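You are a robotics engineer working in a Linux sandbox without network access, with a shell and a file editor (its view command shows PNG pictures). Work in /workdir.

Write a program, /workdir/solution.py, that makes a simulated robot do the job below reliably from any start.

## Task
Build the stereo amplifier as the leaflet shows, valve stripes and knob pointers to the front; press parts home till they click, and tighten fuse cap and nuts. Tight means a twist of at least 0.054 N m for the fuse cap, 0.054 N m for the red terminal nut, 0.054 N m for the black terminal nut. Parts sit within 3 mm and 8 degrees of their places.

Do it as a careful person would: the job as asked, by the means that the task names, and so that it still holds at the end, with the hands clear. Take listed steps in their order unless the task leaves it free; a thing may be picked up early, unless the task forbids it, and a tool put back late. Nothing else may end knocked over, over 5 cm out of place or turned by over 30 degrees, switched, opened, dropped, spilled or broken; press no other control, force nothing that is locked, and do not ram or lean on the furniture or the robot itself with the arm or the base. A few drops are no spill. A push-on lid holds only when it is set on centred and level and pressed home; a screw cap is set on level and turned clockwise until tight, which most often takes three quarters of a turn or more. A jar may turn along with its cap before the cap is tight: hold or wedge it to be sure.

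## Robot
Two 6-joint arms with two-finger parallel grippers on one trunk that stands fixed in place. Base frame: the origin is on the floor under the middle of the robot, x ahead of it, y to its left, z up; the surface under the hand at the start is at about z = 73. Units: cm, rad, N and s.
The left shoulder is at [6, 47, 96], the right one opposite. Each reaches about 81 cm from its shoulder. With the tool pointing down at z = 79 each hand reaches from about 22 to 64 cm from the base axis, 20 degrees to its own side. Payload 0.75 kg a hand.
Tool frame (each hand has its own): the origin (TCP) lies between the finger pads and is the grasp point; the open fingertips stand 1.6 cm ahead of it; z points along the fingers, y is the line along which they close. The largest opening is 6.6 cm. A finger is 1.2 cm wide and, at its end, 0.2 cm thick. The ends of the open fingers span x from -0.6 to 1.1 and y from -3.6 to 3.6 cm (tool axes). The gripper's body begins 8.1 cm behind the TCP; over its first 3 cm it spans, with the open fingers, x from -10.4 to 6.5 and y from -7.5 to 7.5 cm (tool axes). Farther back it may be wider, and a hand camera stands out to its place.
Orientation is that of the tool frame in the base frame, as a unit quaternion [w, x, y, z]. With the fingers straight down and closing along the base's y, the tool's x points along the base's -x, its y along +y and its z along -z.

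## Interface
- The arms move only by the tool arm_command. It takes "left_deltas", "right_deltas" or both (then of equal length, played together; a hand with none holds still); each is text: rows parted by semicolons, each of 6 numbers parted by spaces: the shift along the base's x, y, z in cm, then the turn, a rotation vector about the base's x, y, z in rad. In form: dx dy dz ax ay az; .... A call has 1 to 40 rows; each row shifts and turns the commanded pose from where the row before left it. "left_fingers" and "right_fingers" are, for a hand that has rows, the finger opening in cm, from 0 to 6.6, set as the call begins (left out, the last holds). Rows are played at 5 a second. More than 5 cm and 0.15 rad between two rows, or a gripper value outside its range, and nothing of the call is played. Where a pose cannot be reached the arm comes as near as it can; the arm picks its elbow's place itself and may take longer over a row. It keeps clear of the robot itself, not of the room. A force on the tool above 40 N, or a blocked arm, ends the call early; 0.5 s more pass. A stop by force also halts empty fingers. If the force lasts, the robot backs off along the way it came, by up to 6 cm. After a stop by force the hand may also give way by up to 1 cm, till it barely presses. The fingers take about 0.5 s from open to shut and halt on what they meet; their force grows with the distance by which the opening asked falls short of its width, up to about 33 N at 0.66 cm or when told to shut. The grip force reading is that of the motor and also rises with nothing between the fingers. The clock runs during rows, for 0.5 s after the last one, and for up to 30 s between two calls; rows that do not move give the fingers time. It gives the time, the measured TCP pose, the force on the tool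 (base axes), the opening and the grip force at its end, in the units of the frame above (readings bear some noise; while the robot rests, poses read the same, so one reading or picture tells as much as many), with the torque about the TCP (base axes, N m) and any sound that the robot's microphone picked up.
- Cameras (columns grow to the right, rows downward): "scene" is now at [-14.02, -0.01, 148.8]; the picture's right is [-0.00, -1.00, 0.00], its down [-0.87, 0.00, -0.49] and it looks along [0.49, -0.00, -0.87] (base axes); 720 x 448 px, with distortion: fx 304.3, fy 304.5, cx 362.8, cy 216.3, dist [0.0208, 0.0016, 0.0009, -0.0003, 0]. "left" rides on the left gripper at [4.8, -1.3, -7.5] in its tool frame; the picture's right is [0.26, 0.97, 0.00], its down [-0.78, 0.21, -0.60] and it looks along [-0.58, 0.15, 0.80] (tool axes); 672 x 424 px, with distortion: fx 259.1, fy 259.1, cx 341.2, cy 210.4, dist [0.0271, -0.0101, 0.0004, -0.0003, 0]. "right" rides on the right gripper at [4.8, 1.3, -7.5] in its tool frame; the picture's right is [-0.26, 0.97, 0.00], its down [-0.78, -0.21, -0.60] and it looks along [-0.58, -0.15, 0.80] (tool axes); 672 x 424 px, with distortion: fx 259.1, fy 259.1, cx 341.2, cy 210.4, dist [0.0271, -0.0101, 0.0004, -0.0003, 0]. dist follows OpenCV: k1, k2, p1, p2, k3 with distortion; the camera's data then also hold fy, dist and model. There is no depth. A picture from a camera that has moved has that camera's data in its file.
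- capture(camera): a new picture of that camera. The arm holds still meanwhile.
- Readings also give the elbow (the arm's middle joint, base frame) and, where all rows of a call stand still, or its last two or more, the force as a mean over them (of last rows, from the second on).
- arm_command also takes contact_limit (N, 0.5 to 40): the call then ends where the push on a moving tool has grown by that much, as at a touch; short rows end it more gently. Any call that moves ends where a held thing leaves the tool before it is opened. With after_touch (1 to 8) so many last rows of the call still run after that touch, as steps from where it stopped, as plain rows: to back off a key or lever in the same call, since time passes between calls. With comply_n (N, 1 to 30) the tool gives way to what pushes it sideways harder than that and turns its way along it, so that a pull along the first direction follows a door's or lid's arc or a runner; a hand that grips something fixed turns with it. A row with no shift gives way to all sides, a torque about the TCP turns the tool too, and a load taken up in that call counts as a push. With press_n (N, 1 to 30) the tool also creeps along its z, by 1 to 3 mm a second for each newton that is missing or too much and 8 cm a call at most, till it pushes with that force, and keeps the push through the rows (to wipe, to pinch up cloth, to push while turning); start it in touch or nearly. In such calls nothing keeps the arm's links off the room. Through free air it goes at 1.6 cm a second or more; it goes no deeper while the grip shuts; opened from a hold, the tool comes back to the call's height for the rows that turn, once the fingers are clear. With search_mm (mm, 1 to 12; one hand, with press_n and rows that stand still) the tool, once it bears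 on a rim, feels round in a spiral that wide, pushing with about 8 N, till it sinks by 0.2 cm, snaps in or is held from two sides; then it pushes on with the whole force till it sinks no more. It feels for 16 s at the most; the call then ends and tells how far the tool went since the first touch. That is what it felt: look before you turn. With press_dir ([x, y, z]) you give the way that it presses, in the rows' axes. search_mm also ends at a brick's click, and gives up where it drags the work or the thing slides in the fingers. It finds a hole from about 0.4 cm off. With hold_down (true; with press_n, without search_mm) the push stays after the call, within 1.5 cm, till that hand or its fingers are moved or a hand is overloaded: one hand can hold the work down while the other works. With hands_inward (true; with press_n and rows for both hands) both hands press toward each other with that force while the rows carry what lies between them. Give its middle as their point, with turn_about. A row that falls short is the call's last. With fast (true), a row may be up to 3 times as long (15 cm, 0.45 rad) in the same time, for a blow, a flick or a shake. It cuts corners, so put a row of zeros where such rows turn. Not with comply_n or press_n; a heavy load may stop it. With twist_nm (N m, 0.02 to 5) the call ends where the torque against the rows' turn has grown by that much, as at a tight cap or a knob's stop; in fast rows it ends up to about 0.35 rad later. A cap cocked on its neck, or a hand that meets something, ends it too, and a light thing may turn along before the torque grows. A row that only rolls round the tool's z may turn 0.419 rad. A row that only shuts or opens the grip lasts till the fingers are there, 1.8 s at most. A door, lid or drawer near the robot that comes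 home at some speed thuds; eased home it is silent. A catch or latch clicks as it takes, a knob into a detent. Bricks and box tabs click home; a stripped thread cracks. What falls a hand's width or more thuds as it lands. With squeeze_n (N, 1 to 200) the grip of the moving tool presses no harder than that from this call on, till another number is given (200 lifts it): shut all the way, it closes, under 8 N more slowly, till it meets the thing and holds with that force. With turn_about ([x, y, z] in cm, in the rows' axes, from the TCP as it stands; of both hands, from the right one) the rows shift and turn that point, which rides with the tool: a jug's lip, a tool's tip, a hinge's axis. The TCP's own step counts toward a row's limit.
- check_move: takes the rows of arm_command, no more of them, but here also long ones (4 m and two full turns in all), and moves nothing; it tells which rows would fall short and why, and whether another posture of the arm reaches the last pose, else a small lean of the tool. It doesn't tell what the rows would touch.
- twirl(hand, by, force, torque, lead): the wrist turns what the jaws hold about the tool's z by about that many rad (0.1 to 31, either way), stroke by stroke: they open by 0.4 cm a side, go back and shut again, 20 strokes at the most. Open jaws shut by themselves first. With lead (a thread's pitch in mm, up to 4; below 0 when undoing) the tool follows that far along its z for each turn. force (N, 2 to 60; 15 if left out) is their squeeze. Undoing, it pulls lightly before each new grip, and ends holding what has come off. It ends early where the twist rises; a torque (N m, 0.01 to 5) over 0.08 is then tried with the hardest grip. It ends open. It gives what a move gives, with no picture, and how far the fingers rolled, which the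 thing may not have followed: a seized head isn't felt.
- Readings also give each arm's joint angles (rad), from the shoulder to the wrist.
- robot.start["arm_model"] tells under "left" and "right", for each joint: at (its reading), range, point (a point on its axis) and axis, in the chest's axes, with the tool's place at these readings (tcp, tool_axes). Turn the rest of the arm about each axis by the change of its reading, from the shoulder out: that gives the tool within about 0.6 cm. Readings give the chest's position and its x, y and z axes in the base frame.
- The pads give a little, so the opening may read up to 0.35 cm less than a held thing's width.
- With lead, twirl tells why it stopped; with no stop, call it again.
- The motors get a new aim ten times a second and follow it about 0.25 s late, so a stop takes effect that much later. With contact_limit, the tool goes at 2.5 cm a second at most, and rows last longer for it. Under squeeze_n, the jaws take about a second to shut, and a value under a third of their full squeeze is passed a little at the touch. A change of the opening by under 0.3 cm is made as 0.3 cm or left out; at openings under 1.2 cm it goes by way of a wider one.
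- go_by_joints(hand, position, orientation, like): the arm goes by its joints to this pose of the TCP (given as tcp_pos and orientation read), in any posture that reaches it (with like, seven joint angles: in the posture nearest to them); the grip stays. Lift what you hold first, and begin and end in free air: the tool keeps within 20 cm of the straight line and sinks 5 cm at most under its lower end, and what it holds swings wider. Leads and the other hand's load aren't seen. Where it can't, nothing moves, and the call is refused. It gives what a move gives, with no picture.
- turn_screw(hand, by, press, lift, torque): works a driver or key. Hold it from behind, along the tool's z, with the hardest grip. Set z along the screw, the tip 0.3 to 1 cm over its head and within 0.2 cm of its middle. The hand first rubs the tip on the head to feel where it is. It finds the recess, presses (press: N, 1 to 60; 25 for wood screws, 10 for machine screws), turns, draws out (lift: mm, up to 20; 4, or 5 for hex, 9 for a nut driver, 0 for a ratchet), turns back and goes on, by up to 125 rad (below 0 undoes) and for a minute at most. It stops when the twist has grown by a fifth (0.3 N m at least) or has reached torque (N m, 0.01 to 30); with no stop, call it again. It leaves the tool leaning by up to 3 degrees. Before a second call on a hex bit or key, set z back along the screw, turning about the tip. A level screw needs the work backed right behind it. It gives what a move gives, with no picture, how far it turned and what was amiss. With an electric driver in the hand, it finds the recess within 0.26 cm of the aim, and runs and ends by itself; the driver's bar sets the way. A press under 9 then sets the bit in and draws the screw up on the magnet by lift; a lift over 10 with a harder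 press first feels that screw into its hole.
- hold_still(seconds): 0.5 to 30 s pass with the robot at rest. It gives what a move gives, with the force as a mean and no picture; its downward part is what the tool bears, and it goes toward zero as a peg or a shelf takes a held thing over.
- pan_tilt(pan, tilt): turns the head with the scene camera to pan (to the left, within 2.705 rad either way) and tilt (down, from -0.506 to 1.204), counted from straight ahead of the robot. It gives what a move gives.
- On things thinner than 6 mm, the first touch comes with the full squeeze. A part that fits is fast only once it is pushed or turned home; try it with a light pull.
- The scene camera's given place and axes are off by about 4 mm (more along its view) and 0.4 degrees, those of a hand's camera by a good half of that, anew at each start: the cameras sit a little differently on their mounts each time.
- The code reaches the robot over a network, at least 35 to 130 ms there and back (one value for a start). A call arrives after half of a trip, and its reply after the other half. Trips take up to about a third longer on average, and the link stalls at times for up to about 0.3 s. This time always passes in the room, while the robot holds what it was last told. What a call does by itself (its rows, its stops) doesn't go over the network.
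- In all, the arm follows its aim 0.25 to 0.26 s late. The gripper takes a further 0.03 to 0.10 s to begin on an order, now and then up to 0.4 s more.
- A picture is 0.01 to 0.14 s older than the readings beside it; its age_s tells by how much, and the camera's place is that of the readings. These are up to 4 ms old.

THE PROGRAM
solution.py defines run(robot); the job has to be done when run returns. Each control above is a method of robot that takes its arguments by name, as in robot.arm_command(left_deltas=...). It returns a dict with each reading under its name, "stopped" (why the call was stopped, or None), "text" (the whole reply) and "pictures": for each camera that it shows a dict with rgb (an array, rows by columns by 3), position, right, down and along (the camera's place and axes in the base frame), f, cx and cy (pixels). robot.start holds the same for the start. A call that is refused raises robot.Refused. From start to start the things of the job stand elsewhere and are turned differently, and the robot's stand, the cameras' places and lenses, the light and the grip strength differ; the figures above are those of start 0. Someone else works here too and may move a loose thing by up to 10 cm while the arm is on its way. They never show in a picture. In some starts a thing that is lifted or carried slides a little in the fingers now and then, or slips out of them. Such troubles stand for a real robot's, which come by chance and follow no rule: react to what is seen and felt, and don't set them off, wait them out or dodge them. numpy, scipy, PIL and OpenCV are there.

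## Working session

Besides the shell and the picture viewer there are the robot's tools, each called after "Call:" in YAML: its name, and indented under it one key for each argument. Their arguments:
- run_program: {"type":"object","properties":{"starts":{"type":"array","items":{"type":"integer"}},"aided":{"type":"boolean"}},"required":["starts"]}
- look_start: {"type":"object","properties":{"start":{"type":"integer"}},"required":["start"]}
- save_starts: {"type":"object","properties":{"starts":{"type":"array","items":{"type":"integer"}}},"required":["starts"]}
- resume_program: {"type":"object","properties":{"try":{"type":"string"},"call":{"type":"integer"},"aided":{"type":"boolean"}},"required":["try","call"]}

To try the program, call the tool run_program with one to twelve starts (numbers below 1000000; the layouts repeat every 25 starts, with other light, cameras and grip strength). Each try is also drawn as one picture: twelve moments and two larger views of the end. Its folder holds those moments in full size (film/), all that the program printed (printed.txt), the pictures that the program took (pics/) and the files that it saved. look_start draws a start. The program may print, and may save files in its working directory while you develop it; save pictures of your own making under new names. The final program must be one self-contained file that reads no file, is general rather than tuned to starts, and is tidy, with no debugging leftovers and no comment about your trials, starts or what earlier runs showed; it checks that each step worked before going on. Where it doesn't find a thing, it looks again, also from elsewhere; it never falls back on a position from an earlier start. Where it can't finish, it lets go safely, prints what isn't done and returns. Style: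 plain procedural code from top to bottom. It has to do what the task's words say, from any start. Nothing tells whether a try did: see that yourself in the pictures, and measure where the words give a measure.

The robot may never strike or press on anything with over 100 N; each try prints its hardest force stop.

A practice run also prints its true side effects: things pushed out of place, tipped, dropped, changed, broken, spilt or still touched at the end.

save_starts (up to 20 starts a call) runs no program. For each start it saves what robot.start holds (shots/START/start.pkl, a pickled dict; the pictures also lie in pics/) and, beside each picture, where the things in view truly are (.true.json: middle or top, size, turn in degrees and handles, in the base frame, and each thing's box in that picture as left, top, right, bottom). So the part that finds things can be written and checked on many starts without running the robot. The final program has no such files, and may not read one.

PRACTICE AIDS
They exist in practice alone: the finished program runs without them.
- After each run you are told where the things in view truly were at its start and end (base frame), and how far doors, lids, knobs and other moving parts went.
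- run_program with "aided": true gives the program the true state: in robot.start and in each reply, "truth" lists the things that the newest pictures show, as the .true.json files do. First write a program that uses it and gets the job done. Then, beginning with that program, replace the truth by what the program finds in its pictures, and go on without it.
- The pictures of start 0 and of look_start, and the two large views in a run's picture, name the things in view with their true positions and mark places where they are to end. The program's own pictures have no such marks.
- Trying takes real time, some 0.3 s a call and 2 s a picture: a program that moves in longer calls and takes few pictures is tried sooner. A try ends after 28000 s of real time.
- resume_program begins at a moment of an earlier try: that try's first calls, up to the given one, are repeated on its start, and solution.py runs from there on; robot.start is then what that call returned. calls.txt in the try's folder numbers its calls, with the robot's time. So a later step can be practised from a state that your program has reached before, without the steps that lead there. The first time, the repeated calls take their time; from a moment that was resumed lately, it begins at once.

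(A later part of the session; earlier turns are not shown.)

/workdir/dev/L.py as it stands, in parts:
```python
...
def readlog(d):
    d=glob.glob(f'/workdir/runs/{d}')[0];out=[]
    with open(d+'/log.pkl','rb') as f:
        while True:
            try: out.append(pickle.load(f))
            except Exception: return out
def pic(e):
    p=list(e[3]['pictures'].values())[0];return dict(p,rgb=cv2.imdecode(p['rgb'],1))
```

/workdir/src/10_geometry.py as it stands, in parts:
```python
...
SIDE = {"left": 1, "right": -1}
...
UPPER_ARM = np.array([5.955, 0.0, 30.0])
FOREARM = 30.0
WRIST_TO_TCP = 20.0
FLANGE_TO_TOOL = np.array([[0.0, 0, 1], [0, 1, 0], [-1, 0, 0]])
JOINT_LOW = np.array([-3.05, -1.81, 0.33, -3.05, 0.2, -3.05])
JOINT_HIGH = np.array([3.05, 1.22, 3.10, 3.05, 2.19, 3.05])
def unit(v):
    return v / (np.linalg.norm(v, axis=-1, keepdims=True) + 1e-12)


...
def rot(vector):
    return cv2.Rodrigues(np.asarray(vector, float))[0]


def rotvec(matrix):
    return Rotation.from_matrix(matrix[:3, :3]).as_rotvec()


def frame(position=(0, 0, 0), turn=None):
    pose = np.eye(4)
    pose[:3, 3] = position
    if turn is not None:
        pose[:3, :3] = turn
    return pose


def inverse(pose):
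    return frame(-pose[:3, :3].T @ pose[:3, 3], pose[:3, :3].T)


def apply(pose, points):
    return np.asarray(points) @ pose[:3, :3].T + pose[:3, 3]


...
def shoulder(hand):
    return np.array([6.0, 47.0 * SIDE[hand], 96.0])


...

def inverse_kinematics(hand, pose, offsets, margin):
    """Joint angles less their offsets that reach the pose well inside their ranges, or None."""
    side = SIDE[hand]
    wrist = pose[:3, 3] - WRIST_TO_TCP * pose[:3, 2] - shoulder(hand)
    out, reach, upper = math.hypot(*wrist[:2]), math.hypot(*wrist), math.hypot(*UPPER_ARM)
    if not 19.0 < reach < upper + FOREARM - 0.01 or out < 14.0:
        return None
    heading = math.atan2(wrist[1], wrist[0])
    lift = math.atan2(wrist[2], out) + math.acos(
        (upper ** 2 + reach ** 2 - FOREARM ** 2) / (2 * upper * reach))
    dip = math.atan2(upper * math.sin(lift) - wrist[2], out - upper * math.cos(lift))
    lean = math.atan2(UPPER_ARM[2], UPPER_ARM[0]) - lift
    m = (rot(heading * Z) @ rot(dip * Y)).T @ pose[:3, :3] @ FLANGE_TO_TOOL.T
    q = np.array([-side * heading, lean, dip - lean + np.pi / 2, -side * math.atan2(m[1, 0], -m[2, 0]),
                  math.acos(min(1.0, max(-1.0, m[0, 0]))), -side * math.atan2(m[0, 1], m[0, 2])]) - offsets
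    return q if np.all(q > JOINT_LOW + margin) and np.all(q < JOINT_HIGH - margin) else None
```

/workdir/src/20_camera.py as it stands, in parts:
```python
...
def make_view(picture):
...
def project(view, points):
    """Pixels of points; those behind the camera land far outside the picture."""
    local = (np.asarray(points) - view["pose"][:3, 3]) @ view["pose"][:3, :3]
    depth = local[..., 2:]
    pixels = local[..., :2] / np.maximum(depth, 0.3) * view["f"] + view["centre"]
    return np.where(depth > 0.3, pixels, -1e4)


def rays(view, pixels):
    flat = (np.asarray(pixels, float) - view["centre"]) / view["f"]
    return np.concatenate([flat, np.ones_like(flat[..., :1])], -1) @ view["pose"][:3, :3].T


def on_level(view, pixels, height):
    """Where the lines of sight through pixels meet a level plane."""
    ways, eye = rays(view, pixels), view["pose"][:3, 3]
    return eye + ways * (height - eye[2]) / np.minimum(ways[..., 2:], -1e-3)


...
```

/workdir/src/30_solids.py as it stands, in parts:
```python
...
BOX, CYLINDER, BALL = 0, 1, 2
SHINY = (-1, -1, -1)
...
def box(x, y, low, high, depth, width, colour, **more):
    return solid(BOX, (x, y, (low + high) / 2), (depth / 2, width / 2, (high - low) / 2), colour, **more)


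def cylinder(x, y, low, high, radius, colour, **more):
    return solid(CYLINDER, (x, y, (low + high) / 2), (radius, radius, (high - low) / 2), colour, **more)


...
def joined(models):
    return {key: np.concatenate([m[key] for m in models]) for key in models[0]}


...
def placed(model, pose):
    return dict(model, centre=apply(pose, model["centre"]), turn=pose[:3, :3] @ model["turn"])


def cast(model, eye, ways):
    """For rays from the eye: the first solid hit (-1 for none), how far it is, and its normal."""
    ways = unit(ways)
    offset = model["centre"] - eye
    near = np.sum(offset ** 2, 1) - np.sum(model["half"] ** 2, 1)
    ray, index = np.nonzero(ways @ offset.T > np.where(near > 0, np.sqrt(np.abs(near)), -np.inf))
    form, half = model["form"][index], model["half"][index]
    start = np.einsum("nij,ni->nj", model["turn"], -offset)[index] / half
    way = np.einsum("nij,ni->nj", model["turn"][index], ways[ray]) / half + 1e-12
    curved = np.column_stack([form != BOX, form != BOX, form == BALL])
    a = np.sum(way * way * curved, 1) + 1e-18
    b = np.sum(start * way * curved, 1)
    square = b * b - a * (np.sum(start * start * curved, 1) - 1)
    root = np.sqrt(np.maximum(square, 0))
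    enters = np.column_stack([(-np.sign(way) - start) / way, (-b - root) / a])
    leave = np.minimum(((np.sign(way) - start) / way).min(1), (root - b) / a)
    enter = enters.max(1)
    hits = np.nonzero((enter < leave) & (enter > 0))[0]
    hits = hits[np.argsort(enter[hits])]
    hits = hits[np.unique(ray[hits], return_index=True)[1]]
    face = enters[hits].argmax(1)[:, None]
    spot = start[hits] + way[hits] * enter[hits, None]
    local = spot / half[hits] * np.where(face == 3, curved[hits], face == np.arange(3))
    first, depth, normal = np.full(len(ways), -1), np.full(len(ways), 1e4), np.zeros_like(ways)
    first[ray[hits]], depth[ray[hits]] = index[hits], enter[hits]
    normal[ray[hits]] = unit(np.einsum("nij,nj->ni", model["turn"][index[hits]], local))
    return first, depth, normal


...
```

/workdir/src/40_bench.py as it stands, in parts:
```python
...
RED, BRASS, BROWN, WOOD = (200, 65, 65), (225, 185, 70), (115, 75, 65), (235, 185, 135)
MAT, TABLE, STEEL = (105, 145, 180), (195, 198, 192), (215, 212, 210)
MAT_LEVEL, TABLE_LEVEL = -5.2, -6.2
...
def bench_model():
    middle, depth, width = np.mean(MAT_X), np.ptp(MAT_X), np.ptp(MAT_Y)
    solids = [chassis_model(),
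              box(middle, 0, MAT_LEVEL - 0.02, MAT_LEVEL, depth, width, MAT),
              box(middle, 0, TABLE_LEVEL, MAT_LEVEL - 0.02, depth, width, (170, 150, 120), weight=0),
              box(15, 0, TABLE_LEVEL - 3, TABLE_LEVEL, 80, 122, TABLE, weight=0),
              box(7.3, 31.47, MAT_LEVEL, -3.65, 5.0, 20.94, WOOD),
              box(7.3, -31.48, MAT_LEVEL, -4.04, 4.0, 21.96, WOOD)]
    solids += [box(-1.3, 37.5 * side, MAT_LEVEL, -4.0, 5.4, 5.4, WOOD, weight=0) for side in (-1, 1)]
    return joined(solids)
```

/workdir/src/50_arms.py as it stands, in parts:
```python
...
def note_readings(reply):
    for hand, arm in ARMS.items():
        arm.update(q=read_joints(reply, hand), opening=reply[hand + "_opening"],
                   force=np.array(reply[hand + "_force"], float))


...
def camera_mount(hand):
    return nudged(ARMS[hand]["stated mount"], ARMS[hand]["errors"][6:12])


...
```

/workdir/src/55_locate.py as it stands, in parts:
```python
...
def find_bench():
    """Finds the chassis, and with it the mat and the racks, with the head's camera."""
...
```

View /tmp/m.png

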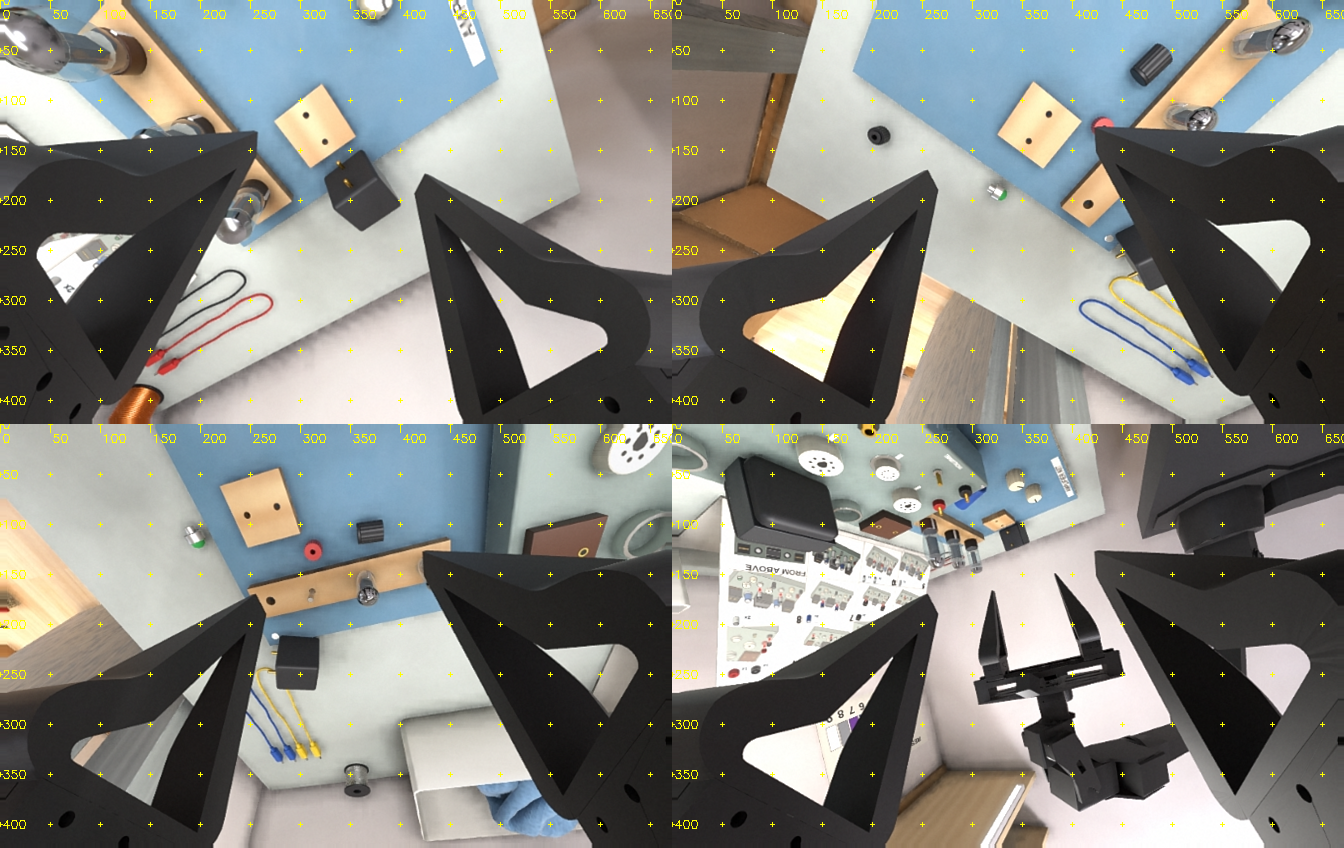

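View /tmp/p.png

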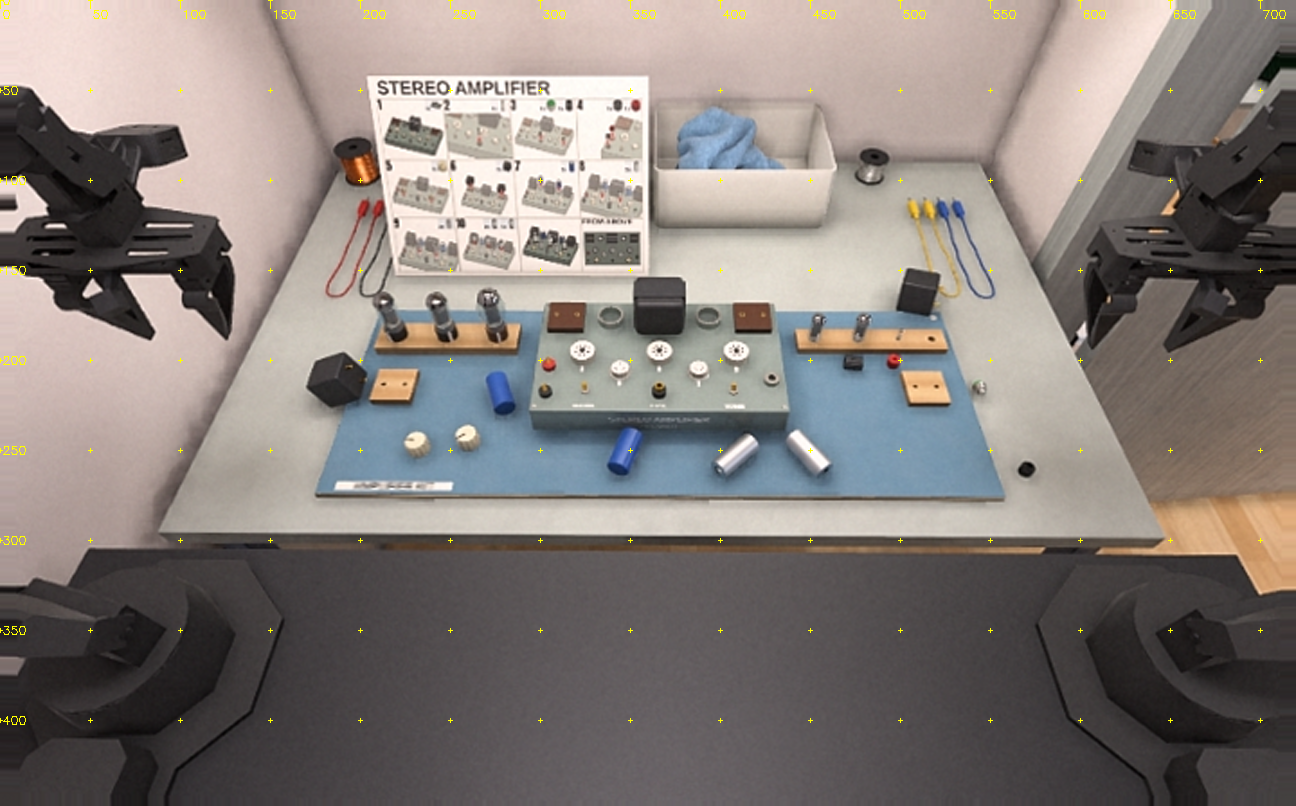

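```bash
cd /workdir && cat >> dev/L.py <<'E'
def tri(pairs):
    A=np.zeros((3,3));b=np.zeros(3)
    for v,p in pairs:
        d=unit(rays(v,p));M=np.eye(3)-np.outer(d,d);A+=M;b+=M@v['pose'][:3,3]
    return np.linalg.solve(A,b)
def draw(v,points,sc=2,col=(255,0,255),im=None):
    if im is None: im=cv2.resize(v['image'].clip(0,255).astype('uint8')[:,:,::-1],None,fx=sc,fy=sc,interpolation=cv2.INTER_CUBIC)
    for p in project(v,points): cv2.circle(im,tuple(((p+.5)*sc*16-8).astype(int)),12,col,-1,cv2.LINE_AA,4)
    return im
def montage(ims,cols,out='/tmp/m.png'):
    H=max(i.shape[0] for i in ims);W=max(i.shape[1] for i in ims)
    ims=[cv2.copyMakeBorder(np.ascontiguousarray(i),0,H-i.shape[0],0,W-i.shape[1],0) for i in ims]
    cols=min(cols,len(ims))
    while len(ims)%cols: ims.append(ims[0]*0)
    cv2.imwrite(out,np.vstack([np.hstack(ims[i:i+cols]) for i in range(0,len(ims),cols)]))
E
cat > /tmp/a.py <<'E'
import sys; sys.path.insert(0,'/workdir/dev')
from L import *
import types
log=readlog('008_start4');e=[e for e in log if e[1]=='capture'][0]
WORLD['robot']=types.SimpleNamespace(pan_tilt=lambda **k:0,capture=lambda **k:{'pictures':{'scene':pic(e)}})
find_bench();B=inverse(WORLD['bench']);print(rotvec(WORLD['bench']))
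V=pickle.load(open('/tmp/V.pkl','rb'));ks=list(V)
for v in V.values(): v['pose']=B@v['pose']
a,b,c,d,s=[V[k] for k in (ks[7],ks[15],ks[14],ks[-1],ks[0])]
print('block R',[tri([(b,p),(c,q)]) for p,q in (((360,82),(221,60)),((409,119),(283,44)),((375,168),(299,106)),((326,132),(238,122)),((360,138),(247,91)),((376.5,114),(276,83)),((416,204),(271,177)))])
print('block L',on_level(a,[(322,85),(356,136),(307,168),(275,120),(306,115),(325,141.5)],-3.9))
print('table',on_level(a,[(579,192),(545,30),(300,335)],-6.2),on_level(b,[(95,186),(140,10),(400,365)],-6.2),on_level(c,[(268,364),(410,350)],-6.2))
print('leaflet',on_level(s,[(219,152),(360,152)],-6.2),tri([(s,(360,42)),(d,(45,290))]))
print('platform',on_level(s,[(50,305),(360,307),(686,308)],83-79.2)+[48.4,0,0],tri([(s,(50,305)),(d,(467,114))])+[48.4,0,79.2])
print('label',on_level(s,[(185,267),(251,272)],-5.2),on_level(c,[(275,212)],-5.2),'leads',on_level(b,[(410,300),(440,280)],-6.2),on_level(a,[(240,272),(268,295)],-6.2))
E
python3 /tmp/a.py
```

```text
[ 0.     0.    -0.007]
block R [array([ -4.564, -34.83 ,   8.34 ]), array([ -3.088, -33.35 ,   7.742]), array([  6.089, -42.092, -26.419]), array([ -3.217, -36.242,   9.018]), array([ -1.814, -38.342,  -2.398]), array([ -1.682, -36.003,  -3.858]), array([  7.578, -40.618,  -4.543])]
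block L [[-4.429 34.81  -3.9  ]
 [-4.504 40.26  -3.9  ]
 [ 1.322 40.075 -3.9  ]
 [ 0.908 34.706 -3.9  ]
 [-1.723 35.994 -3.9  ]
 [-1.738 38.968 -3.9  ]]
table [[-23.164  61.957  -6.2  ]
 [-23.924  42.719  -6.2  ]
 [ 19.497  61.479  -6.2  ]] [[-23.345 -62.172  -6.2  ]
 [-23.677 -41.626  -6.2  ]
 [ 26.294 -63.991  -6.2  ]] [[ 55.103 -62.101  -6.2  ]
 [ 56.158 -28.679  -6.2  ]]
leaflet [[23.436 44.074 -6.2  ]
 [23.781  1.762 -6.2  ]] [34.554  1.228 22.306]
platform [[ 17.686  60.114   3.8  ]
 [ 17.76    1.063   3.8  ]
 [ 18.061 -60.703   3.8  ]] [17.993 60.369 82.912]
label [[-16.887  41.813  -5.2  ]
 [-18.082  26.271  -5.2  ]] [[ 12.878 -42.472  -5.2  ]] leads [[ 17.812 -52.336  -6.2  ]
 [ 18.417 -47.24   -6.2  ]] [[18.053 46.823 -6.2  ]
 [17.847 52.15  -6.2  ]]
```

```bash
cd /workdir && python3 - <<'E'
import re
p='src/10_geometry.py';s=open(p).read()
s=s[:s.index('def inverse_kinematics')]+'''def inverse_kinematics(hand, poses, offsets, margin):
    """For each pose, the joint angles less their offsets; NaN where they are not well inside their ranges."""
    side, upper = SIDE[hand], math.hypot(*UPPER_ARM)
    x, y, z = np.moveaxis(poses[..., :3, 3] - WRIST_TO_TCP * poses[..., :3, 2] - shoulder(hand), -1, 0)
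    out, heading = np.hypot(x, y), np.arctan2(y, x)
    reach = np.hypot(out, z)
    lift = np.arctan2(z, out) + np.arccos(
        np.clip((upper ** 2 + reach ** 2 - FOREARM ** 2) / (2 * upper * reach), -1, 1))
    dip = np.arctan2(upper * np.sin(lift) - z, out - upper * np.cos(lift))
    lean = math.atan2(UPPER_ARM[2], UPPER_ARM[0]) - lift
    a, b, c = np.moveaxis(poses[..., :3, :3] @ FLANGE_TO_TOOL.T, (-2, -1), (0, 1))
    a, b = np.cos(heading) * a + np.sin(heading) * b, np.cos(heading) * b - np.sin(heading) * a
    a, c = np.cos(dip) * a - np.sin(dip) * c, np.cos(dip) * c + np.sin(dip) * a
    q = np.stack([-side * heading, lean, dip - lean + np.pi / 2, -side * np.arctan2(b[0], -c[0]),
                  np.arccos(np.clip(a[0], -1, 1)), -side * np.arctan2(a[1], a[2])], -1) - offsets
    fine = np.all((q > JOINT_LOW + margin) & (q < JOINT_HIGH - margin), -1) & (reach > 19) & (out > 14)
    return np.where(fine[..., None], q, np.nan)
'''
s=s.replace('JOINT_LOW =','DOWN = np.diag([-1.0, 1, -1])\nJOINT_LOW =')
s=s.replace('''def inverse(pose):''','''def turned(angle, axis):
    return frame(turn=rot(angle * axis))


def inverse(pose):''')
open(p,'w').write(s)

p='src/30_solids.py';s=open(p).read()
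s=s.replace('''def cast(model, eye, ways):''','''def room(model, balls, enough):
    """How far balls (x, y, z, radius) are from a model; distances beyond enough are not told apart."""
    points, radius = balls[..., :3].reshape(-1, 3), balls[..., 3].ravel()
    low, high = points.T - radius - enough, points.T + radius + enough
    spread = np.einsum("nij,nj->ni", np.abs(model["turn"]), model["half"])
    start, end = model["centre"] - spread, model["centre"] + spread
    least = np.full(len(points), float(enough))
    for i in np.nonzero(np.all((end > low.min(1, initial=1e4)) & (start < high.max(1, initial=-1e4)), 1)
                        & (model["half"][:, 2] > 0.08))[0]:
        near = np.nonzero((low[2] < end[i, 2]) & (low[1] < end[i, 1]) & (high[1] > start[i, 1])
                          & (low[0] < end[i, 0]) & (high[0] > start[i, 0]))[0]
        local = np.abs((points[near] - model["centre"][i]) @ model["turn"][i])
        beyond = local - model["half"][i]
        if model["form"][i] == CYLINDER:
            beyond = np.column_stack([np.hypot(*local.T[:2]) - model["half"][i, 0], beyond[:, 2]])
        elif model["form"][i] == BALL:
            size = np.linalg.norm(local, axis=1) + 1e-9
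            beyond = (size - 1 / np.linalg.norm((local + 1e-9) / size[:, None] / model["half"][i], axis=1))[:, None]
        distance = np.linalg.norm(beyond.clip(0), axis=1) + beyond.max(1).clip(None, 0)
        least[near] = np.minimum(least[near], distance - radius[near])
    return least.reshape(balls.shape[:-1])


def cast(model, eye, ways):''')
open(p,'w').write(s)

p='src/40_bench.py';s=open(p).read()
s=s.replace("box(15, 0, TABLE_LEVEL - 3, TABLE_LEVEL, 80, 122, TABLE, weight=0)","box(16.3, 0, TABLE_LEVEL - 3, TABLE_LEVEL, 79.6, 124, TABLE, weight=0)")
s=s.replace("box(-1.3, 37.5 * side, MAT_LEVEL, -4.0, 5.4, 5.4, WOOD, weight=0)","box(-1.7, 37.5 * side, MAT_LEVEL, -3.9, 5.4, 5.4, WOOD, weight=0.3)")
s+='''

def surroundings_model():
    """What the arms keep clear of besides the bench: the wall, the leaflet, the bin and their own deck."""
    leaflet = placed(box(0.5, 22.7, 0, 31, 1.5, 44, SHINY), frame((23.6, 0, TABLE_LEVEL), rot(0.365 * Y)))
    room_around = joined([leaflet, box(0, 71.5, -30, 90, 200, 20, SHINY), box(56, 0, -30, 90, 42, 200, SHINY)])
    feet = [cylinder(*shoulder(hand)[:2], 83, 92, 9.5, SHINY) for hand in SIDE]
    return joined([placed(room_around, WORLD["bench"]), box(-12, 0, 70, 83.1, 60, 122, SHINY)] + feet)
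'''
open(p,'w').write(s)
E
cat > src/45_gripper.py <<'E'
# ---------------------------------------------------------------------------
# The shape of a hand, in its tool frame.
# ---------------------------------------------------------------------------

FINGERTIP = np.array([0.35, 0.0, 1.55])
WIDE_OPEN = 6.6
# Sections of a finger: z, its span along x, and how far out from the tip its two faces lie.
FINGER = np.array([[1.55, -0.12, 0.8, 0.0, 0.12], [-3.3, -2.15, 1.8, 0.5, 2.3], [-4.3, -2.55, 2.65, 0.6, 2.6],
                   [-5.4, -2.9, 2.85, 0.7, 2.75], [-6.1, -2.1, 2.05, 0.75, 2.75], [-8.0, -2.1, 2.05, 0.75, 2.75]])


def hand_balls():
    """Balls that fill a shut hand, and which way each moves as it opens. Those far from the tip are padded."""
    balls = []
    for z, count in ((1.5, 3), (1.05, 3), (0.5, 2), (-0.2, 2), (-1.1, 2), (-2.2, 2), (-3.5, 3), (-5.0, 3), (-7.0, 2)):
        left, right, inner, outer = (np.interp(-z, -FINGER[:, 0], column) for column in FINGER.T[1:])
        half = (outer - inner) / 2
        balls += [(x, side * (inner + half), z, 1.15 * half, side)
                  for x in np.linspace(left + half, right - half, count) for side in (-1, 1)]
    balls += [(x, y, -9.3, 1.8, 0) for x in (-1.6, 0.9) for y in np.linspace(-6.2, 6.2, 6)]
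    balls += [(x, y, z, radius, 0) for y in (-1.4, 1.4) for x, z, radius in (
        (5.15, -8.2, 1.0), (-9.6, -10.3, 0.55), (-10.3, -11.9, 1.0), (-7.8, -11.8, 1.9))]
    balls += [(-5, 0, -12, 1.8, 0), (-1.3, 0, -12.5, 3, 0), (0, 0, -16, 4.3, 0), (0, 0, -20, 3.8, 0)]
    balls = np.array(balls)
    balls[:, 3] += 0.03 * np.linalg.norm(balls[:, :3] - FINGERTIP, axis=1)
    return balls[:, :4], np.outer(balls[:, 4], (0, 0.5, 0, 0))


SHUT_HAND, HAND_SPREAD = hand_balls()


def moved_balls(poses, balls):
    """Balls carried by a pose, or by each of several poses."""
    points = balls[:, :3] @ np.swapaxes(poses[..., :3, :3], -1, -2) + poses[..., None, :3, 3]
    return np.concatenate([points, np.broadcast_to(balls[:, 3:], points.shape[:-1] + (1,))], -1)


def clear_of_fingers(view, mount, opening):
    """Which pixels of a hand camera's picture its own fingers leave free."""
    covered = np.zeros(view["image"].shape[:2], np.uint8)
    for side in (-1, 1):
        corners = [[(x, side * (opening / 2 + y), z + 0.1) for x in (left - 0.12, right + 0.12)
                    for y in (inner - 0.12, outer + 0.25)] for z, left, right, inner, outer in FINGER]
        local = apply(inverse(mount), corners)
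        pixels = local[..., :2] / np.maximum(local[..., 2:], 0.3) * view["f"] + view["centre"]
        for k in range(len(FINGER) - 1):
            cv2.fillConvexPoly(covered, cv2.convexHull(pixels[k:k + 2].reshape(-1, 2).astype(np.int32)), 1)
    return covered == 0
E
cat > /tmp/a.py <<'E'
import sys; sys.path.insert(0,'/workdir/dev')
from L import *
log=readlog('008_start4')
ARMS.update([e[2] for e in log if e[1]=='arms'][0]);ims=[]
for e in log:
    if e[1]=='arm_command': note_readings(e[3])
    if e[1]=='capture' and e[0] in (18,71,77,81):
        h=e[2]['camera'];v=make_view(pic(e));f=clear_of_fingers(v,camera_mount(h),ARMS[h]['opening'])
        im=v['image'][...,::-1].astype('uint8');cv2.drawContours(im,cv2.findContours((~f).astype('uint8'),1,1)[0],-1,(0,0,255));ims.append(im)
montage(ims,2)
E
python3 /tmp/a.py
```

```text
(no output)
```

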